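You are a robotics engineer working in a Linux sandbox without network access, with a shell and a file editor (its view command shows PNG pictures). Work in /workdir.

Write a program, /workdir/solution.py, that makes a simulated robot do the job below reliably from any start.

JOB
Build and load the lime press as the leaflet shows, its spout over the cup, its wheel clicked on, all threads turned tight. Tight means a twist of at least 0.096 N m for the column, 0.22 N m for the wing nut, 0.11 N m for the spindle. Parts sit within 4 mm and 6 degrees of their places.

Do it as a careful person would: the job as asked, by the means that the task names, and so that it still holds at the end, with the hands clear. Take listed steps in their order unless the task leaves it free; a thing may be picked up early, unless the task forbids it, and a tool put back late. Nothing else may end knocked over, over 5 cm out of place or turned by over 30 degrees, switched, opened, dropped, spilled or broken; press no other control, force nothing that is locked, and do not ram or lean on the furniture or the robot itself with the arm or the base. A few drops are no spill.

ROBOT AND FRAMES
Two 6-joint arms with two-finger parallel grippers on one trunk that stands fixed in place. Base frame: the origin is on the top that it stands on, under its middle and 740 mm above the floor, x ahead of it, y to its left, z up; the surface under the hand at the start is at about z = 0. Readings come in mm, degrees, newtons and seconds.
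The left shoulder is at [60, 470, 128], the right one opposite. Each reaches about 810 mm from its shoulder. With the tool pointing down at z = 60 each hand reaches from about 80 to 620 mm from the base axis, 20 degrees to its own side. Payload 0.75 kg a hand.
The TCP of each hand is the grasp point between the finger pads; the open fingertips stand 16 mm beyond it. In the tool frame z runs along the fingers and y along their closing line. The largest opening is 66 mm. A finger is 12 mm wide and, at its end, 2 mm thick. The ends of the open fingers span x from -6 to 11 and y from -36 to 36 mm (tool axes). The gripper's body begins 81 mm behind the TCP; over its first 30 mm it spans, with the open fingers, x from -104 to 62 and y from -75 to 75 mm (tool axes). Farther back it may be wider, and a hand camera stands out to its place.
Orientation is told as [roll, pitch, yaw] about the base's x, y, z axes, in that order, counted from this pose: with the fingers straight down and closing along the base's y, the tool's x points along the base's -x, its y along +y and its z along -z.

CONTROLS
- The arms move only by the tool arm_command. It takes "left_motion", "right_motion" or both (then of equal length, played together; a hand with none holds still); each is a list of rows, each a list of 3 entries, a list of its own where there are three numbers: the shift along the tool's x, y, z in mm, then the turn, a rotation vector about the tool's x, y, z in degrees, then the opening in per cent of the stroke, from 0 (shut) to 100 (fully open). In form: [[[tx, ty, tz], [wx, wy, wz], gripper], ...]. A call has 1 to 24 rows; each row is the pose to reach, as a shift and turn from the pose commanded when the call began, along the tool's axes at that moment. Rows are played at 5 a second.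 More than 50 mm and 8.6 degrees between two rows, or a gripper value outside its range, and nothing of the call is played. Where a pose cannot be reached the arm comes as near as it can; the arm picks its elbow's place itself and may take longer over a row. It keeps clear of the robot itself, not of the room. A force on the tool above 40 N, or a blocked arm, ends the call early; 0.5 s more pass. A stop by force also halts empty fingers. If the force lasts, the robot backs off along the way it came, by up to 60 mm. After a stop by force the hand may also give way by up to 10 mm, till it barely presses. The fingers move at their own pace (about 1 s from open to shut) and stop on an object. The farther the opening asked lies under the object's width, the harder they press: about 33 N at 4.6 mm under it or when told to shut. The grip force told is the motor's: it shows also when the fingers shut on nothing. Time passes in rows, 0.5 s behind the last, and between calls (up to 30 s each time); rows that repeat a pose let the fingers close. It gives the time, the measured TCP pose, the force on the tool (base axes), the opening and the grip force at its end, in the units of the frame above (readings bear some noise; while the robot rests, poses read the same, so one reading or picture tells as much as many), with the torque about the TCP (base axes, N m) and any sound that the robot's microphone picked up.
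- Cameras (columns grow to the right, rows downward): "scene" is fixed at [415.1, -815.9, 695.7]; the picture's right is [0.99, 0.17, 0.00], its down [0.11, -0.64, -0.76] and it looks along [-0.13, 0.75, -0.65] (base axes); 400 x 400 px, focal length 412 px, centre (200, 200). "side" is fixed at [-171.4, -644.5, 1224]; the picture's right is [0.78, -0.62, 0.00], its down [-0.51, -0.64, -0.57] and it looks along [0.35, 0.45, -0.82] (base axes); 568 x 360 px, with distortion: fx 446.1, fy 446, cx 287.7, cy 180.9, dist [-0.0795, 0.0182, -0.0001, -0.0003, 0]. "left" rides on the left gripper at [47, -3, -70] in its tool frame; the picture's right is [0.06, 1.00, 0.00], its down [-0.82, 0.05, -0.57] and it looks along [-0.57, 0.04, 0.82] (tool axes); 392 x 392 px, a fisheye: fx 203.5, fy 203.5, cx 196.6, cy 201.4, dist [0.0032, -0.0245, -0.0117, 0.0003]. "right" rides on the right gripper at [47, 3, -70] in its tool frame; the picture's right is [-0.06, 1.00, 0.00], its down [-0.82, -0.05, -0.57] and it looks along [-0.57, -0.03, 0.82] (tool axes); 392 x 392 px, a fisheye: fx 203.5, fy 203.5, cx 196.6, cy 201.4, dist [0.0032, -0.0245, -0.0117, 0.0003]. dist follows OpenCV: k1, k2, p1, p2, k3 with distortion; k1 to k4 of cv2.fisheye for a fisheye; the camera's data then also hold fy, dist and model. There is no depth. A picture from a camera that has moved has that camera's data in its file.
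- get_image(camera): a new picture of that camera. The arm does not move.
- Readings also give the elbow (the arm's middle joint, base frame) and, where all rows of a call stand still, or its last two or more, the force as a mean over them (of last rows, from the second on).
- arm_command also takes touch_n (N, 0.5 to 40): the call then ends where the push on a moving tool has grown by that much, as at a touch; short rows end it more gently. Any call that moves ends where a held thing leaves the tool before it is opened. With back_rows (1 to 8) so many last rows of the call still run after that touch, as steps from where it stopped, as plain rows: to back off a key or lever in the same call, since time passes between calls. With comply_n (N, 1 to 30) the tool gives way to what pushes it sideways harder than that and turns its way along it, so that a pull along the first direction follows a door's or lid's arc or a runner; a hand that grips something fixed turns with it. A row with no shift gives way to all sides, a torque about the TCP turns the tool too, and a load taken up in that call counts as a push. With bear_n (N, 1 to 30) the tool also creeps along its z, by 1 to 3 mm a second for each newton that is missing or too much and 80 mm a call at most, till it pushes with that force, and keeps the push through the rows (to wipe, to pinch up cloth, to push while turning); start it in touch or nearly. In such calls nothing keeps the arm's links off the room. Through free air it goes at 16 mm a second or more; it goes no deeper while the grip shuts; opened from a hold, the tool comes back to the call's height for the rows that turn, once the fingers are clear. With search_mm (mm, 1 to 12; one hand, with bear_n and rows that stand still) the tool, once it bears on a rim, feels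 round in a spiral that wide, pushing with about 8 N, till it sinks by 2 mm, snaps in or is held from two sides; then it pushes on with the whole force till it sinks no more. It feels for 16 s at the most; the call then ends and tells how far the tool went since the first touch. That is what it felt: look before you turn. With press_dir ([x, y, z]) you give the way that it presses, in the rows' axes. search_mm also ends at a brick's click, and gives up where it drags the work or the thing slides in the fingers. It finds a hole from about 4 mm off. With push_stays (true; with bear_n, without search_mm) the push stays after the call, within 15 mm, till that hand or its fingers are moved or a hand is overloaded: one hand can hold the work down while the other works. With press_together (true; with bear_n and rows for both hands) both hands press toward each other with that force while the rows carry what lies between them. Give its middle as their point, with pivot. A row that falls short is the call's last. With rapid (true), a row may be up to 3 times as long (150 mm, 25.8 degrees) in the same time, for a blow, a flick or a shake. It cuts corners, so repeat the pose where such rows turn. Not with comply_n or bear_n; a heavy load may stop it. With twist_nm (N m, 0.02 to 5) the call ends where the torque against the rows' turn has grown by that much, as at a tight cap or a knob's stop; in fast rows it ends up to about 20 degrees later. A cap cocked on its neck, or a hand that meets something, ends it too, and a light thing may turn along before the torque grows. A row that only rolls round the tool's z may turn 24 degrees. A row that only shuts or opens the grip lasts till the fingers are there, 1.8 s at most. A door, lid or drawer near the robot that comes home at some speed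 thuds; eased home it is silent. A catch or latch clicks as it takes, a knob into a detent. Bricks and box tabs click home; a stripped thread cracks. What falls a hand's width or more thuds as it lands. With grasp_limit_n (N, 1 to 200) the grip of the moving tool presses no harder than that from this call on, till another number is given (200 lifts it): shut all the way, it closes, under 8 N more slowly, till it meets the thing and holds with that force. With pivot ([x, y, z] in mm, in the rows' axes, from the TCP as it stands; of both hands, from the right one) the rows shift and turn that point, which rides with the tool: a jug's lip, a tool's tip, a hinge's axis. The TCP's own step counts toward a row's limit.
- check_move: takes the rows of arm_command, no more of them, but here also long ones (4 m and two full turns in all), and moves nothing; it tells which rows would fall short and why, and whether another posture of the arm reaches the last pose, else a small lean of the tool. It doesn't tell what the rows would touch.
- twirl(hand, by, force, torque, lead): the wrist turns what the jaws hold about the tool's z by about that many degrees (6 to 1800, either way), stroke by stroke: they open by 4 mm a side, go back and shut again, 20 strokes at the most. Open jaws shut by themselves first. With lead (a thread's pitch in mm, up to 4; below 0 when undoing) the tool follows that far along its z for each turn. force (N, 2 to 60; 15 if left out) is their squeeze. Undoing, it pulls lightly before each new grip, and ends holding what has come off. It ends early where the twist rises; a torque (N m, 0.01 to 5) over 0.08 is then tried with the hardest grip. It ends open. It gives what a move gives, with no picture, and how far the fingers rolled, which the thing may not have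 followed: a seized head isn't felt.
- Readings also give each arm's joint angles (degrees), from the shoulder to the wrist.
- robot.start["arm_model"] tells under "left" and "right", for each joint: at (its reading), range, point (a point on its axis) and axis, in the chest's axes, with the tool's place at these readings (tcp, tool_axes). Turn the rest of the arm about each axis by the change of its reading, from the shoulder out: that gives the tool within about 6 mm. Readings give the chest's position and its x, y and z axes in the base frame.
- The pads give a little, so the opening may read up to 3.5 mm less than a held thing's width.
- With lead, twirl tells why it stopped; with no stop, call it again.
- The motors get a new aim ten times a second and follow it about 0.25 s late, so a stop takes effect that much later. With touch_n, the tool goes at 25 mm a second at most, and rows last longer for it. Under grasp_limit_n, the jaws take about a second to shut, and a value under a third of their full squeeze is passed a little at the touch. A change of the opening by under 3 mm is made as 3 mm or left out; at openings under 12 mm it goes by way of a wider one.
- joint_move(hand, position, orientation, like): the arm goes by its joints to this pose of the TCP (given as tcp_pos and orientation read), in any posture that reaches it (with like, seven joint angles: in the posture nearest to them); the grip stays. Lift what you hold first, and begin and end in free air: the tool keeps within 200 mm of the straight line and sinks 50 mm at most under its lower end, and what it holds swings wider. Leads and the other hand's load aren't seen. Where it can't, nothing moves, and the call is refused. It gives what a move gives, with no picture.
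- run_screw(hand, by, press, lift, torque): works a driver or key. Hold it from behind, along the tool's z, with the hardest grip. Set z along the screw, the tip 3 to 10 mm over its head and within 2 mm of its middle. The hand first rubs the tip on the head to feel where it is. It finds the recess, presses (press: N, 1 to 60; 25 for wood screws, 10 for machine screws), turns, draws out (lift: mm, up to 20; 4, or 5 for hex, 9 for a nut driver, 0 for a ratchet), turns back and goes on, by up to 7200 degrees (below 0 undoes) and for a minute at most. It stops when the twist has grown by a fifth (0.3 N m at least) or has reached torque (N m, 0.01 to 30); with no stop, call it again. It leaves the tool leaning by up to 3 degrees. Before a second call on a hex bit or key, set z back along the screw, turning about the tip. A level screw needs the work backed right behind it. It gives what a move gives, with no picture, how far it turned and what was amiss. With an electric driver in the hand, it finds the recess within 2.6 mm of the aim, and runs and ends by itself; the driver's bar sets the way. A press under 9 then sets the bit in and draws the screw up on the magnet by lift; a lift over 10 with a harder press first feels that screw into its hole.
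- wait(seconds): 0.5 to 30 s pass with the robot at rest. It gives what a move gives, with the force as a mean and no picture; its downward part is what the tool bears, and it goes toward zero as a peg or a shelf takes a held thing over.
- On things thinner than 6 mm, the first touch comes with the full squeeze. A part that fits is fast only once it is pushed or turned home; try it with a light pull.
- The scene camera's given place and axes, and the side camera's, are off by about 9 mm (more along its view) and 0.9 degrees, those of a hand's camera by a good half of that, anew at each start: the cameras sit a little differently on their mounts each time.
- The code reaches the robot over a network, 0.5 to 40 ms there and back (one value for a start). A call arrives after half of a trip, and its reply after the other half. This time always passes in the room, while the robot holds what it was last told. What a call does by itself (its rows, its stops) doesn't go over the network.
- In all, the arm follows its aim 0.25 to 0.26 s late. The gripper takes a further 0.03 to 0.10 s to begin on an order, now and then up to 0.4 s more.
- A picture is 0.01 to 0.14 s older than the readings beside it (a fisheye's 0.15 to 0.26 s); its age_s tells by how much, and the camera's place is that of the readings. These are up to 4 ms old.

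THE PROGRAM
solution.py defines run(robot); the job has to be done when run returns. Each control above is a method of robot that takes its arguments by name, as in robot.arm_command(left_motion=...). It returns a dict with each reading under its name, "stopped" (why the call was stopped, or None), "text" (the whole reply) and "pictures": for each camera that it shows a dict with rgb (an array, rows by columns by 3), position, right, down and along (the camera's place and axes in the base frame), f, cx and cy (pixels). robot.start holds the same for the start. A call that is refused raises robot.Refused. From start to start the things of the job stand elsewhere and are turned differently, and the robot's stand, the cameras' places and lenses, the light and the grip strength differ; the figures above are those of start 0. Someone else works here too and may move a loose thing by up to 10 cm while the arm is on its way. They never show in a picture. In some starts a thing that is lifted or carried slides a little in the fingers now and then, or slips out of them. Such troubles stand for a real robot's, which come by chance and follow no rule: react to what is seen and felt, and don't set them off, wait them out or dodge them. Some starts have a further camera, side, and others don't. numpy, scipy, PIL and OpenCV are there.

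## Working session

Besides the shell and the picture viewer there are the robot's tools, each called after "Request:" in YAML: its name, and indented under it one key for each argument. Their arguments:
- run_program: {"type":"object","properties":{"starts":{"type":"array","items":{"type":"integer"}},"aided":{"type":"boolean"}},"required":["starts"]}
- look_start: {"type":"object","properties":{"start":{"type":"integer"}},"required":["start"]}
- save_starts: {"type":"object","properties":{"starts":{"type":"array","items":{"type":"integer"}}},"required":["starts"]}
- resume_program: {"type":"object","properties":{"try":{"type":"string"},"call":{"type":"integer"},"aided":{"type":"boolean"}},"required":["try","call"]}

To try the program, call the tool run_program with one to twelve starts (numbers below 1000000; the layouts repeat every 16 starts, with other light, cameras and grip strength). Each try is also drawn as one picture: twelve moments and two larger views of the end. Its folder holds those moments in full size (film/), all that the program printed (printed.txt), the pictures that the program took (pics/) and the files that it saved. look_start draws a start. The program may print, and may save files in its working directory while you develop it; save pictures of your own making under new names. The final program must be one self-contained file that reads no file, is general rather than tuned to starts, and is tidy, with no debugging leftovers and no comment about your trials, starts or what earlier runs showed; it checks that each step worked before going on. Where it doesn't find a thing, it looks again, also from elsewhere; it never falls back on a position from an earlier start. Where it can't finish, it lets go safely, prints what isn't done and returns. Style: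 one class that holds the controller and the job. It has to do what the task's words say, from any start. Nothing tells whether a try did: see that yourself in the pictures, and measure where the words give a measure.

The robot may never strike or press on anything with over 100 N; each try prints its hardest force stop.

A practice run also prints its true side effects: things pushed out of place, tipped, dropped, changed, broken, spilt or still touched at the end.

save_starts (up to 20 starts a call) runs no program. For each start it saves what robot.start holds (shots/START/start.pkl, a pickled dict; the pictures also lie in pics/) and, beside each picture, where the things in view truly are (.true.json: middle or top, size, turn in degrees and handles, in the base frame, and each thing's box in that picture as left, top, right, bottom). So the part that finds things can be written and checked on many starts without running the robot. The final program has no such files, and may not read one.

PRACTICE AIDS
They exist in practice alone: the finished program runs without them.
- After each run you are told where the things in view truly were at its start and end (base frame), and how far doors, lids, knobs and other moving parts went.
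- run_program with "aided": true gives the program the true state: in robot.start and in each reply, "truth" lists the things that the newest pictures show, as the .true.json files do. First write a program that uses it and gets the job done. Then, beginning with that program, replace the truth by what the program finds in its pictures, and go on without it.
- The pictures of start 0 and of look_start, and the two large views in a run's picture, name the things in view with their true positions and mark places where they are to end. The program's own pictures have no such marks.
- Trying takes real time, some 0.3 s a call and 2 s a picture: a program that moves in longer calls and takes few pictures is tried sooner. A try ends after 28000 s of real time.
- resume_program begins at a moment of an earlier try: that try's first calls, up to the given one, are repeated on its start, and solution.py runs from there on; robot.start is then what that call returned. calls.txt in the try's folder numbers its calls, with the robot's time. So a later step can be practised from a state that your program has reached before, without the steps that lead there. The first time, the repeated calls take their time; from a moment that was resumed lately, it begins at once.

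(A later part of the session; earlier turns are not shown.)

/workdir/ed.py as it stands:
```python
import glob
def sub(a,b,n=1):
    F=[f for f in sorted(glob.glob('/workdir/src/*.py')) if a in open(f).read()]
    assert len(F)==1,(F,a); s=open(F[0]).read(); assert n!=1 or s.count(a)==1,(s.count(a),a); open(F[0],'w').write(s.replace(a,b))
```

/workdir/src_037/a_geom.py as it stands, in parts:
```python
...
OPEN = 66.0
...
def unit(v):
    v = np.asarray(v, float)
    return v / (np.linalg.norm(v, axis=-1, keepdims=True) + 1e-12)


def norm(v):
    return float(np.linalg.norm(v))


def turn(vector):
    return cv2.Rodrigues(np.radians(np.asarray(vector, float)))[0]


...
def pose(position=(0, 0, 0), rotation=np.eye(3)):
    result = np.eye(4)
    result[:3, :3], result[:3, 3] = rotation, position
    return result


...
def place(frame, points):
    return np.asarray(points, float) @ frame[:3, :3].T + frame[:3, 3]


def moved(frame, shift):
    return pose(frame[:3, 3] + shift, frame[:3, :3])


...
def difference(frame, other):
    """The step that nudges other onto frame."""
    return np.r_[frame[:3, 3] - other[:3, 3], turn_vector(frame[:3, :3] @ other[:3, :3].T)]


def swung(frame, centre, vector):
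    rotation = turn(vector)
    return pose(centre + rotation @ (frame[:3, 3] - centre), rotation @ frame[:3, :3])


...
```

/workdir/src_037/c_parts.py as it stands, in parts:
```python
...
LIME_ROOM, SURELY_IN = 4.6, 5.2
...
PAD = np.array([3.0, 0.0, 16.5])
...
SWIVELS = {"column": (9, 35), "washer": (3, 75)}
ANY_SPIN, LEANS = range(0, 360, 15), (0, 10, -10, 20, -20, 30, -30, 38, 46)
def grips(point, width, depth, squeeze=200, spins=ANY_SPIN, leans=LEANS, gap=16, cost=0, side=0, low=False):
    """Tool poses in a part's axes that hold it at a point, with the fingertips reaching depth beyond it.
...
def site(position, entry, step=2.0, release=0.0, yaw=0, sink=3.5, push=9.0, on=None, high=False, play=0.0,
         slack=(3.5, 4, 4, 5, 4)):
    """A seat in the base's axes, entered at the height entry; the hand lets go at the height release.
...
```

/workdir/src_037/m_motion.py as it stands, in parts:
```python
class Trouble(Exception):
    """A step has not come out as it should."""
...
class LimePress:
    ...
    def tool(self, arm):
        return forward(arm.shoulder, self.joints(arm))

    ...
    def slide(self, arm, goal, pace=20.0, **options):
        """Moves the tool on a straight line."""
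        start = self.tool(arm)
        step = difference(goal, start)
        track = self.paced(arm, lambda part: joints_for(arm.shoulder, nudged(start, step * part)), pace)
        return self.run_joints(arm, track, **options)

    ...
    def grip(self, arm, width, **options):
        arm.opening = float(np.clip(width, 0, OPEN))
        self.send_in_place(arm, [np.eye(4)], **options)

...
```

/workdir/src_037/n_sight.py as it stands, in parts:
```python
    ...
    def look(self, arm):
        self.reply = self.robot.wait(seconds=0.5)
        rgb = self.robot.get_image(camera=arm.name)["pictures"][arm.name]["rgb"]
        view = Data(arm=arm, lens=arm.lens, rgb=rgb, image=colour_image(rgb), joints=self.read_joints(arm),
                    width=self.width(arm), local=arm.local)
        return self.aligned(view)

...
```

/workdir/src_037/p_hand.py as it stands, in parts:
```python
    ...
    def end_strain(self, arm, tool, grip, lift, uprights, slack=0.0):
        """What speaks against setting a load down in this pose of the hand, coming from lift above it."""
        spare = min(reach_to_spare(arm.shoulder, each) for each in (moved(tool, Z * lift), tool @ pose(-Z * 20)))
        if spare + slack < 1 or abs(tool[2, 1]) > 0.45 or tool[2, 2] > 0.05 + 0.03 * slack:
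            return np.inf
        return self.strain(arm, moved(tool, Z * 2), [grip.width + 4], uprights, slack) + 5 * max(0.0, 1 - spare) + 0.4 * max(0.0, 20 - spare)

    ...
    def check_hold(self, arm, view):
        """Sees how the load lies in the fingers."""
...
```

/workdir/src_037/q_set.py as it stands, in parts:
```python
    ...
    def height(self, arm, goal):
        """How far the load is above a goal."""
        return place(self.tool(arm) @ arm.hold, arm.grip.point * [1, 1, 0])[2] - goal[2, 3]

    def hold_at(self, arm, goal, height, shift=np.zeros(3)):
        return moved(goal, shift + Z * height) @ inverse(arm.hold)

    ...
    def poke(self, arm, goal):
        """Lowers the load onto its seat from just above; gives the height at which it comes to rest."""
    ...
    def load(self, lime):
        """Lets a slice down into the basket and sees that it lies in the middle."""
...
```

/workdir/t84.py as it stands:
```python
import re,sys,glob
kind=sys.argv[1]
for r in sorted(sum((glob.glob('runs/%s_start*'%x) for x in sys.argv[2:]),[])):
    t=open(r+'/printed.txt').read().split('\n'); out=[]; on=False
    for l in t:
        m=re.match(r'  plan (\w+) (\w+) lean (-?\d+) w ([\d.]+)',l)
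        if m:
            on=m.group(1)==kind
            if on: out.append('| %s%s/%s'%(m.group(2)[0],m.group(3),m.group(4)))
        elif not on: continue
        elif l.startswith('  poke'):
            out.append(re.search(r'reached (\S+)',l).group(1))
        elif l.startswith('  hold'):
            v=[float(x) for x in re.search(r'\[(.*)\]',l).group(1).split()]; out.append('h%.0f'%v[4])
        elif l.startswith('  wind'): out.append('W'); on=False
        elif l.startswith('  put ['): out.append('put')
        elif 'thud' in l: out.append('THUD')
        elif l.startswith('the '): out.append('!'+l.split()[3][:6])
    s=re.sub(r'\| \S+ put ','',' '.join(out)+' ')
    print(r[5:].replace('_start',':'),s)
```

```bash
cd /workdir && cat src/r_turn.py src/s_job.py src/n_sight.py
```

```text
    # ------------------------------------------------------------ turning threads

    def over(self, arm, point, depth, roll, reach=599):
        """The most upright tool pose that has a point between the pads, with the wrist at this roll and within reach."""
        azimuth = heading(point - arm.shoulder)
        for lean in np.arange(0, 40, 0.5):
            axes = tool_axes(azimuth, lean)
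            tool = pose(point - axes[:, 2] * (PAD[2] - depth), axes)
            if norm(tool[:3, 3] - HAND_LENGTH * tool[:3, 2] - arm.shoulder) < reach:
                break
        return tool @ pose(rotation=turn(Z * roll))

    def twist(self, arm):
        """The torque that the wrist exerts clockwise."""
        return -float(self.read_pose(arm.name)[:3, 2] @ self.reply[arm.name + "_moment"])

    def wrist(self, arm):
        return self.read_joints(arm)[5]

    def roll(self, arm, by, pace=23.0, **options):
        """Rolls the wrist; gives how far it has gone."""
        start = self.wrist(arm)
        steps = np.linspace(0, by, int(abs(by) / pace) + 2)[1:]
        self.send_in_place(arm, [pose(rotation=turn(Z * step)) for step in steps], **options)
        return self.wrist(arm) - start

    def to_go(self, part):
        """How far a threaded part has still to go down."""
        return (part.seat - part.site.at)[2, 3]

    def round_thread(self, arm, part, roll, rise=0.0):
        """The tool pose with the fingers round a threaded part, or that far above."""
        thread = THREADS[part.kind]
        depth = min(thread.depth, self.to_go(part) + thread.height - 3)
        point = part.frame[:3, 3] + Z * (thread.height + rise)
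        return self.over(arm, point, depth, roll, thread.reach) @ pose(-X * thread.shift)

    def stroke(self, arm, part):
        """The wrist's roll at the start of a stroke, and the stroke's length.

        A nut is held between its wings. A leaning hand keeps its pads nearly upright until the thread has taken well.
        """
        if part.kind == "nut":
            return wrap(heading(part.frame[:3, 3] - arm.shoulder) - heading(part.frame[:3, 0]) + 60, 180) - 60, 180.0
        turns = (part.site.release - self.to_go(part)) / THREADS[part.kind].pitch
        lean = angle(self.round_thread(arm, part, 0)[:3, 2], -Z)
        half = np.degrees(np.arcsin(min(1.0, (4 + 7 * turns) / max(lean, 1.0))))
        return -half, 2 * half

    def wrist_friction(self, arm):
        """The torque that it takes to roll the empty hand."""
        self.roll(arm, -20)
        readings = []
        for _ in range(4):
            self.roll(arm, 5)
            readings.append(self.twist(arm))
        return float(np.clip(np.median(readings), 0.02, 0.2))

    def fasten(self, part):
        """Sets a threaded part on its thread and turns it down until it is tight."""
        if not self.turns_up(part) and part.seat is None:
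            self.set_in(part)
        thread, arm = THREADS[part.kind], self.nearest_arm(part.frame[:3, 3])
        start, clear = self.stroke(arm, part)[0], part.shape.height - thread.height + thread.depth + 10
        self.face(arm, part.site, lambda: self.round_thread(arm, part, start, clear))
        self.grip(arm, thread.opening, grasp_limit_n=thread.squeeze)
        friction = self.wrist_friction(arm)
        self.slide(arm, self.round_thread(arm, part, start, clear / 2), 8)
        DEBUG and print("  wind", part.kind, arm.name, "lean %.1f" % angle(self.tool(arm)[:3, 2], -Z), "start %.0f friction %.2f" % (start, friction))
        try:
            self.wind(arm, part, friction)
        finally:
            self.grip(arm, thread.opening, grasp_limit_n=200)
            self.slide(arm, moved(self.tool(arm), Z * clear), 12)
            self.grip(arm, OPEN)

    def wind(self, arm, part, friction):
        """Turns a part down its thread, stroke by stroke, and tightens it at the end."""
        thread, site, overdue = THREADS[part.kind], part.site, 0.0
        for count in range(32):
            self.regrip(arm, part, thread.squeeze, look=count % 2 == 0)
            if part.kind == "spindle" and self.to_go(part) > site.release - 3:
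                self.slide(arm, moved(self.tool(arm), -Z * 5), 3, contact=True)
            near_end = self.to_go(part) < 0.2 * site.release
            length = min(self.stroke(arm, part)[1], 160 - self.wrist(arm))
            gone = self.turn_down(arm, part, length, pace=12.0 if near_end else 23.0, twist_nm=thread.notice)
            overdue += gone * (self.to_go(part) < 0.01)
            DEBUG and print("  stroke %d gone %.0f left %.1f M %.2f w %.1f" % (count, gone, self.to_go(part), self.twist(arm), self.width(arm)), difference(self.tool(arm), self.round_thread(arm, part, self.wrist(arm)))[:3], near_truth(self, part))
            if (self.reply["stopped"] or overdue > 300) and self.tighten(arm, part, friction):
                if self.to_go(part) < 0.2 * site.release or self.tighten(arm, part, friction, anew=True):
                    return self.seat(part, moved(part.frame, -Z * self.to_go(part)))
            if overdue > 1100:
                break
        part.seat, part.fallen = None, True
        raise Trouble(f"the {part.kind} does not get tight")

    def holds(self, arm, part):
        """Whether the opening tells that the fingers are on the round body of a threaded part."""
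        low, high = THREADS[part.kind].held
        return low < self.width(arm) < high

    def regrip(self, arm, part, squeeze, look=False, start=None):
        """Opens the fingers, rolls them back, centres them anew round a threaded part and shuts them on it.

        Round a nut they roll well above the crossbar, and a quarter turn on where they have met its wings.
        """
        thread, winged = THREADS[part.kind], part.kind == "nut"
        for attempt, along in enumerate((0, 0, 0, 2.5, -2.5)):
            roll = self.stroke(arm, part)[0] if start is None else start
            if self.width(arm) < thread.opening - 3:
                self.grip(arm, thread.opening)
            if winged:
                arm.opening = 62
                self.slide(arm, self.round_thread(arm, part, self.wrist(arm), 14), 6)
            if abs(roll - self.wrist(arm)) > 4:
                self.roll(arm, roll - self.wrist(arm), twist_nm=0.25)
                if self.reply["stopped"]:
                    raise Trouble("the open fingers have caught on the press")
            if (look or attempt) and not all(self.sight_site(arm, part.site)):
                raise Trouble("the press is not where it was")
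            arm.opening = thread.opening
            goal = self.round_thread(arm, part, roll) @ pose(-X * along)
            error = difference(self.tool(arm), goal)
            if norm(error[:2]) > 1.0 or abs(error[2]) > 2.0:
                self.settle(arm, goal)
            DEBUG and setattr(self, "was", self.tool(arm))
            self.relax(arm)
            self.grip(arm, thread.width - 4.7, grasp_limit_n=squeeze)
            DEBUG and winged and print("    regrip", difference(self.was, goal)[:3], difference(self.tool(arm), goal)[:3])
            if self.holds(arm, part):
                return
            DEBUG and print("  missed", self.width(arm), difference(self.tool(arm), goal)[:3])
            if winged and self.width(arm) > 24:
                self.seat(part, pose(part.frame[:3, 3], turn(Z * heading(self.tool(arm)[:3, 1]))))
        part.seat, part.fallen = None, True
        raise Trouble(f"the {part.kind} is not on its thread")

    def turn_down(self, arm, part, by, **options):
        """Turns a held part on its thread and notes how far it has come; gives the turn."""
        gone = self.roll(arm, by, **options)
        drop = min(THREADS[part.kind].pitch * gone / 360, self.to_go(part))
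        self.seat(part, pose(part.frame[:3, 3] - Z * drop, turn(Z * heading(self.tool(arm)[:3, 0]))))
        return gone

    def tighten(self, arm, part, friction, anew=False):
        """Turns on in small steps with the full squeeze; tells whether the thread holds the wanted torque.

        The fingers slip on a round part before its thread can come to harm; a nut is turned by its wings.
        """
        winged, tight, torques = part.kind == "nut", THREADS[part.kind].tight, []
        if anew or not winged or self.wrist(arm) > 45 or not self.holds(arm, part):
            self.regrip(arm, part, 200, look=anew, start=None if winged else -25.0)
        self.grip(arm, THREADS[part.kind].width - 8, grasp_limit_n=200)
        while self.holds(arm, part) and self.wrist(arm) < 160 and len(torques) < (28 if winged else 10):
            self.turn_down(arm, part, 4 if winged else 5)
            torques.append(self.twist(arm) - friction)
            if torques[-1] > tight if winged else len(torques) > 4 and np.median(torques[-4:]) > tight:
                DEBUG and print("  tight", np.array(torques).round(2).tolist(), "w", self.width(arm), near_truth(self, part))
                return self.holds(arm, part)
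            if len(torques) > 5 and max(torques[-5:]) < 0.07:
                break
        DEBUG and print("  not tight", np.array(torques).round(2).tolist(), "w", self.width(arm), near_truth(self, part))
        return False

    # ------------------------------------------------------------ the wheel

    def click_on(self, wheel):
        """Sets the wheel on the spindle's peg and presses on it with the fingertips until it clicks."""
        if not self.turns_up(wheel) and wheel.seat is None:
            self.clicked = False
            self.set_in(wheel)

        def top():
            return place(self.goal(wheel), Z * (wheel.shape.height + wheel.site.release))

        arm = self.nearest_arm(top())
        if not self.clicked:
            self.face(arm, wheel.site, lambda: self.over(arm, top() + Z * 22, 0, 0))
            self.grip(arm, 0, grasp_limit_n=200)
            self.settle(arm, self.over(arm, top() + Z * 3, 0, 0), 1.2)
            for force in (8, 14, 20, 25, 30, 30):
                self.send(arm, [np.eye(4)] * 6, bear_n=force, press_dir=(-self.tool(arm)[2, :3]).tolist())
                off = place(self.tool(arm), Z * PAD[2]) - top()
                DEBUG and print("  press", force, off, self.reply[arm.name + "_ft_force"], self.clicked)
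                if self.clicked or norm(off[:2]) > 12 or off[2] < -10:
                    break
            self.slide(arm, moved(self.tool(arm), Z * 12), 6)
            self.slide(arm, self.over(arm, top() + Z * 30, 0, 0), 10)
            self.grip(arm, OPEN)
        if not self.inspect(wheel, self.two_views(wheel)) or not self.clicked:
            raise Trouble("the wheel has not clicked on")

    # ------------------------------------------------------------ the job

    def steps(self):
        """Gives each part its site, and the leaflet's steps in their order, each as what is done and with which part."""
        parts = {kind: [part for part in self.parts if part.kind == kind] for kind in SHAPES}
        (cup,), (pan,), (disc,), (basket,), (plunger,), (bar,), (spindle,), (wheel,) = (parts[kind] for kind in (
            "cup", "pan", "disc", "basket", "plunger", "crossbar", "spindle", "wheel"))
        sides, threaded = (STUD_SPAN, -STUD_SPAN), (8, 6, 6, 12, 0)
        pedestal = site([PRESS_AT, 0, 52], 8, 1.6, yaw=180, play=1.5, slack=(3.5, 4, 4, 5, 20))
        steps = [
            (self.stack, cup, site([RING_AT, 0, PLATE_TOP], 7.3, play=2, slack=(3.8, 3.5, 3.5, 5, 0))),
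            (self.stack, pan, pedestal),
            (self.aim, pan, pedestal),
            (self.stack, disc, site([PRESS_AT, 0, 63.2], 8, 1.3, on=pan, play=4)),
            (self.stack, basket, site([PRESS_AT, 0, 63.2], 8, on=disc, play=6)),
            *((self.load, lime, site([PRESS_AT, 0, 125.2 - drop], drop, release=drop, on=basket, play=9, slack=(10, 14, 7, 25, 0)))
              for lime, drop in zip(parts["lime"], (54, 42))),
            (self.stack, plunger, site([PRESS_AT, 0, 96.2], 29, release=1, on=basket, play=8)),
            (self.aim, pan, pedestal),
            *((self.fasten, column, site([PRESS_AT, side, PLATE_TOP], 16, release=5, slack=threaded))
              for column, side in zip(parts["column"], sides)),
            (self.stack, bar, site([PRESS_AT, 0, 156.5], 28.5, 1.0, yaw=90, slack=(5, 4.5, 4.5, 4, 0))),
            *((self.stack, washer, site([PRESS_AT, side, 168.5], 16.5, 1.3, release=5.5, high=True, slack=(4.5, 7, 4.2, 25, 0)))
              for washer, side in zip(parts["washer"], sides)),
            *((self.fasten, nut, site([PRESS_AT, side, 171], 14, 1.5, release=7.5, high=True, slack=threaded))
              for nut, side in zip(parts["nut"], sides)),
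            (self.fasten, spindle, site([PRESS_AT, 0, 152], 22.5, 2.0, release=20, sink=1.35, high=True, slack=threaded)),
            (self.click_on, wheel, site([PRESS_AT, 0, 218], 12, 1.3, release=2, push=18, high=True, slack=(5, 7, 7, 8, 0))),
        ]
        for _, part, part.site in steps:
            part.attempt = 0
        return [(self.move_off, part) for part in parts["nut"] + [spindle]] + [step[:2] for step in steps]

    def move_off(self, part):
        """Lays a small part that lies close to the base farther off, while the press is not yet in the way."""
        def close():
            return distance_to([(self.base(), [PLATE])], place(part.frame, part.shape.middle)[None]) < 59

        if part.attempt < 3 and part.frame is not None and close():
            views = self.locate(part)
            if close() and not self.stand_up(part, views):
                self.lay_anew(part, views, 80)

    def carry_out(self, action, part):
        """Does one step; after trouble it clears the hand and tries again."""
        searches = 0
        for part.attempt in range(7):
            try:
                return action(part)
            except (Trouble, self.robot.Refused) as trouble:
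                print(f"{trouble}.")
                with contextlib.suppress(Trouble, self.robot.Refused):
                    self.recover(put_back=part.attempt % 2 or action == self.move_off)
                searches += isinstance(trouble, Missing)
                if searches > 1:
                    break
        raise Trouble(f"the {part.kind} cannot be fitted")

    def recover(self, put_back):
        """Raises the working hand; an empty one is opened, a load may be put back to be taken anew."""
        arm = self.busy
        if arm is None:
            return
        if not arm.load:
            self.grip(arm, min(OPEN, self.width(arm) + 10), grasp_limit_n=200)
        tool = self.tool(arm)
        ways = [moved(tool, Z * 25), tool @ pose(-Z * 25), moved(tool, Z * 15 + unit(arm.shoulder - tool[:3, 3]) * 15)]
        obstacles, carried = self.obstacles([arm.load]), self.carried_points(arm)
        best = max(ways, key=lambda way: self.room_at(arm, way, obstacles, carried))
        if reach_to_spare(arm.shoulder, best) > 0:
            self.slide(arm, best, 8)
        if not arm.load:
            self.grip(arm, OPEN)
        elif put_back:
            self.put_back(arm)

    def withdraw(self):
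        """Puts down what is still held and takes the hands away from the press."""
        for _ in range(3):
            with contextlib.suppress(Trouble, self.robot.Refused):
                if self.busy and self.busy.load:
                    self.put_back(self.busy)
                if self.busy:
                    self.park(self.busy)
                return
            with contextlib.suppress(Trouble, self.robot.Refused):
                self.recover(put_back=False)

    def prepare(self):
        """Finds the base and the parts, and calibrates both hands at the base."""
        self.take_stock(self.calibrate())
        for arm in self.arms.values():
            for roll, lean in ((0, 25), (50, 5), (-50, 5)):
                with contextlib.suppress(Trouble):
                    self.view_base(arm, roll, lean, 170, 120)
        self.started = True

    def build(self):
        steps = None
        try:
            self.prepare()
            steps = self.steps()
            while steps:
                self.carry_out(*steps[0])
                steps.pop(0)
            print("The press is built and loaded.")
        except (Trouble, self.robot.Refused) as trouble:
            print(f"Stopped: {trouble}. Not fitted:", ", ".join(part.kind for action, part in steps if action not in (self.move_off, self.aim)) if steps else "all parts")
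        finally:
            self.withdraw()

    # ------------------------------------------------------------ looking

    def look(self, arm):
        self.reply = self.robot.wait(seconds=0.5)
        rgb = self.robot.get_image(camera=arm.name)["pictures"][arm.name]["rgb"]
        view = Data(arm=arm, lens=arm.lens, rgb=rgb, image=colour_image(rgb), joints=self.read_joints(arm),
                    width=self.width(arm), local=arm.local)
        return self.aligned(view)

    def camera(self, view, errors, local):
        own = errors[view.arm.errors]
        return forward(view.arm.shoulder, view.joints + own[:6] + local) @ nudged(view.arm.mount, own[6:])

    def aligned(self, view):
        """Brings a view's camera pose and the mask of its own gripper up to date."""
        view.camera = self.camera(view, self.errors, view.local)
        view.mount = nudged(view.arm.mount, self.errors[view.arm.errors][6:])
        view.blocked = grown(gripper_mask(view.lens, view.mount, view.width, view.rgb.shape[:2]), 3)
        return view

    def learn_mount(self, arm, views):
        """Finds how the camera sits on the gripper from the outlines of the fingers."""
        sights = [Data(lens=arm.lens, image=dark_image(view.rgb), blocked=0 * view.blocked,
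                       edges=lambda eye, width=view.width: finger_edges(width)) for view in views]
        prior = np.diag(ARM_DOUBT[6:] ** -2)
        result = fit(sights, lambda x: [inverse(nudged(arm.mount, x))] * len(views), prior, (30, 20, 12, 6, 3, 2))
        if result.support > 0.4:
            own = slice(arm.errors.start + 6, arm.errors.stop)
            self.errors[own] = result.x
            self.doubt[own, own] = np.linalg.inv(result.information) + np.diag([0.2, 0.2, 0.5, 0.1, 0.1, 0.1]) ** 2

    def learn_from_base(self, view, reaches=(6, 4, 2.5), hiding=()):
        """Refines the errors of the arm and the place of the base from the base's edges in a view.

        Tells whether the base has been found, or None if too little of it shows.
        """
        blocked = self.aligned(view).blocked.copy()
        for frame, solids in hiding:
            paint(blocked, view.lens, inverse(view.camera) @ frame, solids)
        information = np.eye(33) / POSTURE_DOUBT ** 2
        information[:27, :27] = np.linalg.inv(self.doubt)

        def frames_of(x):
            errors = self.errors + x[:27]
            return [inverse(self.camera(view, errors, x[27:])) @ self.base(errors)]

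        sight = Data(lens=view.lens, image=red_image(view.rgb), blocked=grown(blocked, 3), edges=base_edges)
        result = fit([sight], frames_of, information, reaches)
        if result.count < 30 or result.support < 0.45:
            return False if result.count > 60 and result.support < 0.3 else None
        self.errors = self.errors + result.x[:27]
        self.doubt = np.linalg.inv(result.information)[:27, :27]
        view.local = result.x[27:]
        self.aligned(view)
        self.follow_base()
        return True

    def follow_base(self):
        for part in self.parts:
            if part.seat is not None:
                part.frame = self.press() @ part.seat

    def survey(self, arm, shift=0):
        """Views of the arm's half of the table."""
        views = []
        for azimuth, radius, lean in ((48, 440, 8), (46, 290, 0), (14, 290, 0), (20, 440, 5)):
            with contextlib.suppress(Trouble):
                self.travel(arm, self.facing(arm, azimuth + shift, radius, 245, lean))
                views.append(self.look(arm))
        return views

    def look_round(self, shift):
        return [view for arm in self.arms.values() for view in self.survey(arm, shift)]

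    def viewpoint(self, target, yaw, lean, distance):
        """The tool pose that shows a point at this distance from the camera, clear of the fingers."""
        axes = tool_axes(yaw, lean)
        return pose(target - axes @ ([47, 0, -70] + distance * unit([-0.3, 0, 1])), axes)

    def calibrate(self):
        """Looks the table over, finds the base and learns from it how far the arms' readings are off."""
        left, right = self.arms.values()
        views = []
        for arm in (left, right):
            own = self.survey(arm)
            self.learn_mount(arm, own)
            arm.white = white_of([self.aligned(view) for view in own])
            views += own
        patch = find_patch(views, "red", PLATE_TOP, 4)
        if patch is None:
            patch = find_patch(views + self.look_round(15), "red", PLATE_TOP, 8)
        if patch is None:
            raise Trouble("the base is not to be seen")
        self.place_base(pose(patch[:3, 3], turn(Z * wrap(heading(patch[:3, 1]), 180))))
        for arm in (right, left):
            for roll, lean, distance in ((0, 12, 300), (55, 10, 280), (0, 30, 300)):
                views.append(self.view_base(arm, roll, lean, distance, 225))
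            self.park(arm)
        for view in views[:8]:
            self.learn_from_base(view, (10, 6, 4, 2.5))
        return [self.aligned(view) for view in views]

    def find_base_again(self, arm):
        """Looks at the base from farther off and, where it has been moved, takes up its new place."""
        views, self.drift = [], np.eye(4)
        self.doubt[24:, 24:] += np.diag([10, 10, 4]) ** 2
        for roll in (0, 40, -40):
            views.append(self.view_base(arm, roll, 15, 330, 280))
            if sum(bool(view.fitted) for view in views) > 1:
                return
        before = self.base_guess, self.errors.copy(), self.doubt.copy()
        self.place_base(search_base(self.base(), views))
        if sum(bool(self.learn_from_base(view, (10, 6, 4, 2.5), self.in_view())) for view in views) < 2:
            self.base_guess, self.errors, self.doubt = before
            self.follow_base()

    def place_base(self, guess):
        """Starts from a rough guess of the base's place."""
        self.base_guess, self.errors[24:], self.doubt[24:], self.doubt[:, 24:] = guess, 0, 0, 0
        self.doubt[24:, 24:] = np.diag([15, 15, 4]) ** 2
        self.follow_base()

    def view_base(self, arm, roll, lean, distance, lowest):
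        middle = place(self.base(), [0, 0, PLATE_TOP])
        azimuth = heading(middle - arm.shoulder)
        goal = self.viewpoint(middle, azimuth - arm.side * roll, lean, distance)
        goal = moved(goal, Z * max(0.0, lowest - goal[2, 3]))
        while reach_to_spare(arm.shoulder, goal) < 5 and norm((goal[:3, 3] - arm.shoulder)[:2]) > 350:
            goal = moved(goal, turn(Z * azimuth) @ X * -10)
        self.travel(arm, goal)
        view = self.look(arm)
        view.fitted = self.learn_from_base(view, (22, 14, 8, 5, 3, 2.5), self.in_view() if self.started else ())
        return view
```

```bash
cd /workdir && cat src/x_dbg.py ex_full.py src/z_run.py; ls runs/037_start74 | head; sed -n 100,104p runs/037_start74/calls.txt | cut -c1-600; ls runs/037_start74/pics | head -5; ls runs/037_start74/pics | wc -l; sed -n 22,32p src/q_set.py
```

```text
import pickle,time,traceback,base64,zlib,sys
np.set_printoptions(precision=1,suppress=True,linewidth=200)
T0=time.time(); LOG=[]; TRUTH={}; STATES={}; RESUME=[]
class Spy:
    def __init__(s,robot):
        s.r=robot; s.start=robot.start; s.n=0; s.note(robot.start); s.last=robot.start
    def note(s,r):
        if r.get('truth'):
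            T=r['truth']; T=T['things'] if isinstance(T,dict) else T
            for n in {t['name'] for t in T}:
                new=[t for t in T if t['name']==n]
                if len(new)>=len(TRUTH.get(n,[])): TRUTH[n]=new
                else: TRUTH[n]=new+sorted(TRUTH[n],key=lambda o:-min(norm(np.subtract(o['centre'],t['centre'])) for t in new))[:len(TRUTH[n])-len(new)]
    def __getattr__(s,k):
        f=getattr(s.r,k)
        if k=='Refused': return f
        def g(**a):
            r=f(**a); s.n+=1; s.note(r); s.last=r
            if r.get('stopped') or 'out of reach' in r.get('text','') or any(w in r.get('text','').lower() for w in('sound','click','snap','thud','crack','heard')): print('  [%d %.0fs]'%(s.n,r.get('time',0)),' / '.join(l.replace('; the commanded pose is now the measured one','') for l in r['text'].split('\n') if l and not l.startswith(('left_','right_','chest','time')) and 'joints allow' not in l)[:200])
            return r
        return g
_look=LimePress.look
def look(c,arm,tag=None):
    v=_look(c,arm); v.tag=tag or sys._getframe(1).f_code.co_name; v.n=c.robot.n; v.t=c.reply['time']; v.truth=c.robot.last.get('truth'); v.hold=None if arm.hold is None else arm.hold.copy(); v.load=arm.load and arm.load.kind
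    v.tray=c.boards['tray'].frame.copy() if 'tray' in c.boards else None; v.errors=c.errors.copy(); v.parts=[(p.kind,None if p.frame is None else p.frame.copy()) for p in c.parts]; LOG.append(v)
    if len(LOG)>24: LOG[-24]=slim(LOG[-24])
    return v
LimePress.look=look
def slim(v):
    d=dict(vars(v)); d['arm']=Data(**{k:x for k,x in vars(v.arm).items() if k not in('load',)})
    for k in ('image','blocked','cues'): d.pop(k,0)
    return Data(**d)
def mark(c,name=''):
    d={k:x for k,x in vars(c).items() if k not in('robot','reply')}
    STATES[c.robot.n]=zlib.compress(pickle.dumps(d)); pickle.dump(STATES,open('states.pkl','wb')); print('== mark',c.robot.n,'t=%.0f wall=%.0f'%(c.reply['time'],time.time()-T0),name)
def save(c):
    pickle.dump(Data(views=[slim(v) for v in LOG],errors=c.errors,doubt=c.doubt,base_guess=c.base_guess,parts=[(p.kind,p.frame) for p in c.parts]),open('log.pkl','wb'))
    pickle.dump(STATES,open('states.pkl','wb'))
def say(c): print(' / '.join(l for l in c.reply['text'].split('\n') if l and not l.startswith(('left_','right_','chest','time'))))
def tr(name): return [(t['centre'],t['yaw'],t['tilt']) for n in TRUTH if name in n for t in TRUTH[n]]
def rel(name):
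    if 'red press base' not in TRUTH: return []
    b=TRUTH['red press base'][0]; R=turn(Z*(b['yaw']+90)).T
    return [((R@(np.array(t['centre'])-[*b['centre'][:2],0])).round(1).tolist(),t['yaw'],t['tilt']) for n in TRUTH if name in n for t in TRUTH[n]]
def P(c,kind,i=0): return [p for p in c.parts if p.kind==kind][i]
def near_truth(c,part):
    m=place(inverse(c.base())@part.frame,part.shape.middle)
    return min(rel(part.kind),key=lambda x:norm(x[0]-m),default='')
def run(robot):
    if RESUME and robot.start.get('time',1)>0:
        if 'right_tcp_pos' not in robot.start: robot.start=robot.wait(seconds=0.5)
        STATE=min(RESUME,key=lambda r:abs(r[0]-robot.start['time']))[1:]
        c=LimePress.__new__(LimePress); c.robot=Spy(robot); c.robot.n=STATE[0]; c.reply=robot.start; vars(c).update(pickle.loads(zlib.decompress(base64.b64decode(STATE[1]))))
        for p in c.parts: p.shape=SHAPES.get(p.kind,p.shape); [setattr(p,k,getattr(p,k,x)) for k,x in dict(released=False,cramped=False,fallen=False,failures=[],attempt=0,hints=None,site=None,source=None).items()]
        c.drift=getattr(c,'drift',np.eye(4))
        for k,b in c.boards.items(): b.shape=TRAY if k=='tray' else BOARD
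        if 'right_tcp_pos' not in c.reply: c.reply=robot.wait(seconds=0.5)
    else: c=LimePress(Spy(robot))
    try: experiment(c)
    except Exception: traceback.print_exc(file=sys.stdout)
    finally: save(c)
def experiment(c):
    if not c.parts: c.prepare(); c.done=0; mark(c)
    steps=c.steps()
    try:
        for i,(f,p) in enumerate(steps):
            if i>=c.done:
                c.carry_out(f,p); c.done=i+1
                if f!=c.move_off: print('TRUE',f.__name__,p.kind,near_truth(c,p),tr('base')); mark(c,p.kind)
        out='ALL DONE'
    except Trouble as e: out='FAILED %s'%e
    finally: c.withdraw()
    print(' '*2400); print(out)


def run(robot):
    LimePress(robot).build()
calls.txt
film
film.png
log.pkl
pics
printed.txt
solution.py
states.pkl
100 151.3 s wait
101 151.3 s get_image
102 155.4 s arm_command
103 156.5 s wait
104 156.5 s get_image
000_left.json
000_left.png
000_right.json
000_right.png
000_scene.json
448
        bar = next(part for part in self.parts if part.kind == "crossbar")
        fitted = [part for part in self.parts if part.seat is not None and part.site.high and part.kind in TOP_RIMS]
        form = crossbar_with([(part.kind, (inverse(bar.seat) @ part.seat)[:3, 3]) for part in fitted])
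        hiding = self.in_view([bar, *fitted, *(part for part in self.parts if part.kind == "column")])
        expected = self.base() @ bar.seat
        fits = [fit_part(form, guess, views, (1.5, 1.5, 0.8, 0.2, 0.2, 1), (3, 2.5, 2), hiding=hiding)
                for guess in best_shifts(form, [expected], views, (7.5, 7.5, 0), hiding)]
        best = max(fits, key=lambda result: result.support - 0.015 * norm((result.frame - expected)[:3, 3]))
        DEBUG and (best.support < 0.42 or norm((best.frame - expected)[:2, 3]) > 2.5) and print("  bar %.2f" % best.support, best.count, difference(best.frame, expected)[[0, 1, 2, 5]])
        if best.support < 0.33:
            return False
```

```bash
cd /workdir && python3 t84.py spindle 035 037 2>&1 | cut -c1-260 | head -60
```

```text
035:48 | r-64/28 h2 put | r10/28 h1 0.1 -2.2 W 
035:49 | r75/11.6 h2 2.2 -0.4 -0.1 -0.1 -0.7 -1.2 -0.8 -0.3 !not h2 2.0 -0.3 -0.3 -0.4 -2.4 W 
035:50 | r56/28 h3 put | r10/28 h2 -0.2 -1.9 W 
035:51 | r-64/28 h1 -1.1 -2.0 W 
035:52 | r64/28 h2 put | r38/28 h1 0.3 -0.7 -0.3 -0.6 -2.1 W 
035:53 | r46/28 h0 1.2 -2.5 W 
035:54 | r46/28 h0 0.6 -2.1 W 
035:55 | r38/28 h-4 put | r46/28 h1 0.4 -2.2 W 
035:56 | r30/28 h1 0.4 -2.1 W 
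035:57 | r38/28 h0 -0.2 -2.3 W 
035:58  
035:62  
037:65 | r75/11.6 h1 0.0 -0.6 -0.5 -0.4 -0.3 0.6 1.0 0.7 !not h-0 -5.8 -2.9 THUD W | l75/28 h-0 2.0 0.3 0.2 0.3 0.3 -1.9 W 
037:67 | r38/28 h0 0.2 -0.2 -2.3 W 
037:68 | r56/28 h0 0.2 -0.2 -0.5 -0.2 0.2 -0.0 -0.3 -0.7 !not h15 h2 2.9 -0.1 -0.1 -0.0 -0.1 -0.1 -0.2 -0.0 -0.2 -0.1 0.0 -0.2 -0.5 -0.1 -0.1 -0.4 -0.1 -0.2 -0.5 -0.1 !not put | r38/28 h1 -2.1 0.1 0.8 1.1 2.9 1.0 1.0 1.1 !be h-1 !be h-4 -1.7 -0.1 -0.1 0.1 -0.3
037:69 | r46/28 h2 0.6 -2.0 W 
037:71 | r46/28 h0 1.4 -0.4 -0.6 -0.8 -0.4 -0.6 -0.5 -0.5 !not h6 1.8 -2.4 W 
037:72 | r38/28 h1 0.6 -1.9 W 
037:74  
037:76 | r-64/28 h0 -1.1 -2.3 W 
037:77 | r75/28 h3 0.9 -2.0 W 
037:78  
037:84 | r56/28 h0 0.6 -2.2 W 
037:94 | r-64/28 !not | r-64/28 h1 0.3 -2.0 W 
```

```bash
cd /workdir && cat > /tmp/e.py <<'EOF'
from ed import sub
# 1 awkward grips
sub('''def grips(point, width, depth, squeeze=200, spins=ANY_SPIN, leans=LEANS, gap=16, cost=0, side=0, low=False):
    """Tool poses in a part's axes that hold it at a point, with the fingertips reaching depth beyond it.

    With a side of 90 or -90 the fingers close along the part's own axis. A low grip needs the tips on the floor.
    """
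    return [Data(tool=pose(point - axes @ (PAD - Z * depth), axes), point=point, lean=lean, width=width, squeeze=squeeze,
                 depth=depth, low=low, side=side, opening=min(OPEN, width + gap), cost=cost + 0.25 * abs(lean))
''','''def grips(point, width, depth, squeeze=200, spins=ANY_SPIN, leans=LEANS, gap=16, cost=0, awkward=0, side=0, low=False):
    """Tool poses in a part's axes that hold it at a point, with the fingertips reaching depth beyond it.

    awkward: what speaks against the grip at the part's site. With a side of 90 or -90 the fingers close along the
    part's own axis. A low grip needs the tips on the floor.
    """
    return [Data(tool=pose(point - axes @ (PAD - Z * depth), axes), point=point, lean=lean, width=width, squeeze=squeeze,
                 depth=depth, low=low, side=side, opening=min(OPEN, width + gap), cost=cost + 0.25 * abs(lean),
                 awkward=awkward)
''')
sub('''    "disc": grips(Z * 5.5, 50.6, 4, gap=12, leans=LEANS[:8]),
''','''    "disc": grips(Z * 5.5, 50.6, 4, gap=12, leans=LEANS[:4]) + grips(Z * 5.5, 50.6, 4, gap=12, leans=LEANS[4:8], awkward=60),
''')
sub('''grips(Z * 38, 11.6, 4, leans=(64, 75, 90), gap=12, cost=40)),''','''grips(Z * 38, 11.6, 4, leans=(64, 75, 90), gap=12, cost=40, awkward=60)),''')
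sub('''                ends[key] = min(self.end_strain(arm, goal @ grip.tool, grip, lift, uprights) for goal in goals)
            return ends[key]
''','''                ends[key] = min(self.end_strain(arm, each @ grip.tool, grip, lift, uprights) for each in goals)
            return ends[key] + grip.awkward * (goal is None)
''')
# 2
sub('''            part.frame, part.seat, part.fallen = found.frame, None, True
''','''            part.frame, part.seat, part.fallen = found.frame if found.support > 0.4 else guess, None, True
''')
# 3
sub('''SWIVELS = {"column": (9, 35), "washer": (3, 75)}''','''SWIVELS = {"column": (9, 35), "spindle": (9, 20), "washer": (3, 75)}''')
sub('''        site, tool = arm.load.site, self.tool(arm)
        sight = unit(goal[:3, 3] + Z * site.entry - place(tool, arm.mount[:3, 3]))
        rim = self.poke(arm, goal) if site.sink > 3 else -np.inf
        if -np.inf < rim < site.entry - SURELY_IN:
            return goal
        if rim < site.entry - 2:
            rim = self.poke(arm, moved(goal, unit(tool[:3, 1] * [1, 1, 0]) * (4.5 if site.sink > 3 else 6)))
        error = np.clip(rim - site.entry, -4, 6)
        goal = moved(goal, Z * error + (error - 0.4) * np.array([*sight[:2], 0]) * sight[2] / max(sight[2] ** 2, 0.5))
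        rings = [ring * site.step * turn(Z * (at + 30 * ring)) @ X for ring in (1, 2) for at in range(0, 360, 60 // ring)]
        for shift in [np.zeros(3)] + rings[:18 if arm.load.attempt else 6]:
            sunk = self.poke(arm, moved(goal, shift)) < site.entry - site.sink
            if arm.load.kind in SWIVELS:
                self.check_swivel(arm)
            if sunk:
                return moved(goal, shift)
        self.slide(arm, self.hold_at(arm, goal, site.entry + 12), 5)
        raise Trouble(f"the {arm.load.kind} does not go into its place")

    def check_swivel(self, arm):
        """Makes sure that poking has not swivelled the load between the pads."""
        before = arm.hold
        self.check_hold(arm, self.look(arm))
        change = difference(arm.hold, before)
        if norm(change[:3]) > 7 or norm(change[3:]) > 14:
            raise Trouble(f"the {arm.load.kind} has swivelled in the fingers")
        arm.hold = before
''','''        part, site, tool, first = arm.load, arm.load.site, self.tool(arm), arm.hold
        sight, deep = unit(goal[:3, 3] + Z * site.entry - place(tool, arm.mount[:3, 3])), site.sink > 3
        rim = self.poke(arm, goal) if deep else -np.inf
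        if deep and rim < site.entry - SURELY_IN:
            return goal
        if rim < site.entry - 2:
            aside, inside = moved(goal, unit(tool[:3, 1] * [1, 1, 0]) * (4.5 if deep else 6)), rim - 3
            rim = self.poke(arm, aside)
            if rim < min(inside, site.entry - SURELY_IN):
                return aside
        error = np.clip(rim - site.entry, -4, 6)
        if not deep and error != rim - site.entry:
            raise Trouble(f"the {part.kind} has missed the rim of its place")
        goal = moved(goal, Z * error + (error - 0.4) * np.array([*sight[:2], 0]) * sight[2] / max(sight[2] ** 2, 0.5))
        rings = [ring * site.step * turn(Z * (at + 30 * ring)) @ X for ring in (1, 2) for at in range(0, 360, 60 // ring)]
        for shift in [np.zeros(3)] + rings[:18 if part.attempt else 6]:
            if part.kind in SWIVELS:
                self.slide(arm, moved(self.tool(arm), Z * (site.entry + 7 - self.height(arm, goal))), 5)
                arm.hold = self.swivelled(arm)
                if norm(difference(arm.hold, first)[:3]) > 15:
                    break
            if self.poke(arm, moved(goal, shift)) < site.entry - site.sink:
                if deep and part.kind in SWIVELS:
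                    self.swivelled(arm)
                return moved(goal, shift)
        self.slide(arm, self.hold_at(arm, goal, site.entry + 12), 5)
        raise Trouble(f"the {part.kind} does not go into its place")

    def swivelled(self, arm):
        """The hold as a poke has left it: a long load swivels a little between the pads; more than that is trouble."""
        before, pivot = arm.hold, place(arm.hold, arm.grip.point)
        self.check_hold(arm, self.look(arm))
        change, lever, arm.hold = difference(arm.hold, before), before[:3, 3] - pivot, before
        if norm(change[:3]) > 7 or norm(change[3:]) > 14:
            raise Trouble(f"the {arm.load.kind} has swivelled in the fingers")
        return swung(before, pivot, Y * np.degrees(np.cross(Y, lever) @ change[:3] / norm(lever) ** 2) * (norm(lever) > 20))
''')
sub('''release=20, sink=1.35, high=True''','''release=20, sink=1.65, high=True''')
EOF
python3 /tmp/e.py && grep -n "site.sink" src/*.py | cut -c1-160; grep -h "    regrip" runs/037_start*/printed.txt | head -40
```

```text
src/q_set.py:121:        sight, deep = unit(goal[:3, 3] + Z * site.entry - place(tool, arm.mount[:3, 3])), site.sink > 3
src/q_set.py:141:            if self.poke(arm, moved(goal, shift)) < site.entry - site.sink:
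src/q_set.py:165:            if self.height(arm, felt) > site.release + 1 and site.sink > 3:
    regrip [-0.3 -0.7 -2.9] [ 0.7  0.2 -1.1]
    regrip [-1.2  0.4 -8.1] [-1.8  2.2 -8.7]
    regrip [-0.4  0.7  2. ] [-0.7 -0.7  1.4]
    regrip [0.3 0.6 1.4] [ 0.1 -0.8  1. ]
    regrip [-1.6  2.  -3.7] [-3.8  1.1 -4. ]
    regrip [-0.2  0.6 -1.1] [ 0.4 -0.8  1.8]
    regrip [ 0.6  0.3 -5.5] [ 0.8 -0.4 -5.8]
    regrip [0.7 0.6 0.9] [-0.4  0.9  0.1]
    regrip [ 0.6  0.8 -0.2] [-0.3 -0.7 -1.3]
    regrip [0.4 0.  0.2] [-0.1 -0.8 -2.3]
    regrip [0.1 0.  0.9] [-1.2 -0.1  2.9]
    regrip [-0.5 -0.4  1. ] [-0.2 -0.1  2.3]
    regrip [ 0.5 -0.5 -1.2] [ 1.4 -0.2 -5.5]
    regrip [-0.  -0.9 -4.8] [ 0.6  0.4 -5. ]
    regrip [ 1.6 -0.4  2.8] [ 1.5 -0.5 -0.4]
    regrip [ 0.1 -0.2 -0. ] [ 0.4 -0.   1.1]
    regrip [-0.6 -0.3 -2.4] [-0.5  0.2 -4.8]
    regrip [-0.2 -1.4  0.7] [ 0.7 -0.3 -1. ]
    regrip [-0.3  0.4  1.1] [ 0.4 -0.2  2.3]
    regrip [0.5 0.4 0.6] [0.8 0.8 1. ]
    regrip [-0.  -0.1  2.2] [0.1 0.  5.1]
    regrip [-0.   0.7  0.3] [ 0.9  1.4 -0.8]
    regrip [-0.  -0.3  0.9] [ 0.3 -0.7  0.2]
    regrip [-0.3  0.4 -0.4] [ 0.2 -0.  -0.5]
    regrip [-0.   0.6 -1.3] [ 0.2  0.3 -2.4]
    regrip [-1.1 -0.1 -2.5] [-0.1 -1.7 -2.5]
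    regrip [-0.5  0.6 -0.6] [ 0.2 -0.6 -0.5]
    regrip [-1.4  0.3 -0.8] [ 0.4 -0.8 -1.1]
    regrip [-0.4 -0.5  0.7] [ 0.2 -1.   0.2]
    regrip [ 0.7 -0.2 -0.5] [ 0.3 -0.4 -1. ]
    regrip [-0.5  0.  -1.3] [ 0.1  0.1 -2.3]
    regrip [0.3 0.3 1.2] [ 0.2  0.7 -0.6]
    regrip [-0.1 -0.4  0.7] [ 0.8 -0.7  1.4]
    regrip [ 0.8 -0.  -0.1] [-0.1 -0.   0.3]
    regrip [0.3 0.3 1.4] [-0.8 -0.   2.5]
    regrip [-0.6 -0.2 -0.7] [-0.7 -0.2 -1.8]
    regrip [ 0.3  0.4 -0.4] [-0.2 -0.7 -0.6]
    regrip [0.2 0.6 0. ] [-0.3 -0.4 -1.6]
    regrip [-0.5 -0.2  0.1] [-0.5 -0.2 -0.7]
    regrip [0.6 0.4 0.1] [ 0.  -0.4  0.2]
```

```bash
cd /workdir && cat ex_wander.py; cat t79.py; cat t82.py
```

```text
def experiment(c):
    arm=c.arms['right']; rec=[]
    def note(tag):
        r=c.reply; rec.append(dict(tag=tag,q=c.read_joints(arm),j=r['right_joint angles'],p=r['right_tcp_pos'],f=r['right_ft_force'],m=r['right_moment'],t=r['time'],play=arm.play.copy()))
    def raw(rows,**o): c.send(arm,rows,**o)
    c.park(c.arms['left'])
    for reach in (599,592,575,530):
        pt=np.array([379.,-10,260 if reach>540 else 250]) if reach>540 else np.array([379.,-150,250])
        c.busy=arm
        goal=c.over(arm,pt,7,-60,reach)
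        c.travel(arm,moved(goal,Z*10))
        for rep in range(2):
            c.slide(arm,c.over(arm,pt+Z*10,7,-60,reach),5); c.settle(arm,goal); note('%d settle'%reach)
            for k in range(2): c.reply=c.robot.wait(seconds=1); note('wait')
            for k in range(3): raw([np.eye(4)]); note('still')
            for w in (15,44):
                arm.opening=w; raw([np.eye(4)]); note('grip')
            for k in range(6): raw([pose(rotation=turn(Z*23))]); note('roll+23')
            for k in range(2): raw([np.eye(4)]); note('still')
            raw([pose(rotation=turn(-Z*23*(i+1))) for i in range(6)]); note('roll-138')
            raw([np.eye(4)]); note('still')
            raw([pose(rotation=turn(Z*6*(i+1))) for i in range(23)]); note('roll+138 slow')
            raw([pose(rotation=turn(-Z*6*(i+1))) for i in range(23)]); note('roll-138 slow')
            raw([np.eye(4)]); note('still')
    pickle.dump(rec,open('rec.pkl','wb')); print('ok')
import glob,re,collections,sys,numpy as np
np.set_printoptions(precision=1,suppress=True,linewidth=200)
v=lambda s:np.array(s.replace(',',' ').split(),float)
for run in sys.argv[1:]:
  S=collections.defaultdict(lambda:collections.defaultdict(list))
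  for f in sorted(glob.glob('runs/%s_start*/printed.txt'%run)):
    key=None
    for l in open(f):
        m=re.match(r'  wind (\w+) (\w+) lean ([\d.]+)',l)
        if m: key=(m.group(1),'far' if float(m.group(3))>3.5 else 'near'); S[key]['n'].append(1)
        m=re.match(r'    regrip \[(.*?)\] \[(.*?)\]',l)
        if m: S[key]['before'].append(v(m.group(1))); S[key]['after'].append(v(m.group(2)))
        m=re.match(r'  stroke \d+ gone \S+ left \S+ M \S+ w \S+ \[(.*?)\]',l)
        if m: S[key]['stroke'].append(v(m.group(1)))
        if l.startswith('  missed'): S[key]['missed'].append(1)
  print('run',run)
  for k in sorted(S):
    d=S[k]; print(' ',k,'n',len(d['n']),'missed',len(d['missed']),*[(x,'mean',np.mean(d[x],0),'sd',np.std(d[x],0),'zq',np.percentile(np.array(d[x])[:,2],[1,10,90,99])) for x in ('before','after','stroke') if d[x]],sep='\n      ' if d['before'] else ' ')
from t71 import *
c=state('037_start74',165); c.steps(); d=P(c,'disc'); pan=P(c,'pan')
print('disc',d.frame)
g0=c.goal(d)
for lean in LEANS[:8]:
    g=grips(Z*5.5,50.6,4,gap=12,leans=(lean,),spins=(0,))[0]
    print(lean,[round(distance_to([(pan.frame,pan.shape.solids)],place(moved(g0,Z*2)@g.tool,finger_points(w))),1) for w in (50.6,54.1,54.6)], [round(distance_to([(pan.frame,pan.shape.solids)],place(g0@g.tool,finger_points(w))),1) for w in (50.6,54.1)])
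R=turn_onto(Z,unit([0,.35,.94])); d.frame=pose(np.array([324.8,295.3,13.2])-R@d.shape.middle,R)
import itertools
up=c.uprights(d)
for arm in c.arms.values():
  for lean in LEANS[:8]:
    g=grips(Z*5.5,50.6,4,gap=12,leans=(lean,),spins=(0,))[0]
    print(arm.name,lean,min(c.end_strain(arm,g0@s@g.tool,g,20,up) for s in c.turns_of(d)))
p=c.plan(d); print(p.arm.name,p.grip.lean,p.cost)
```

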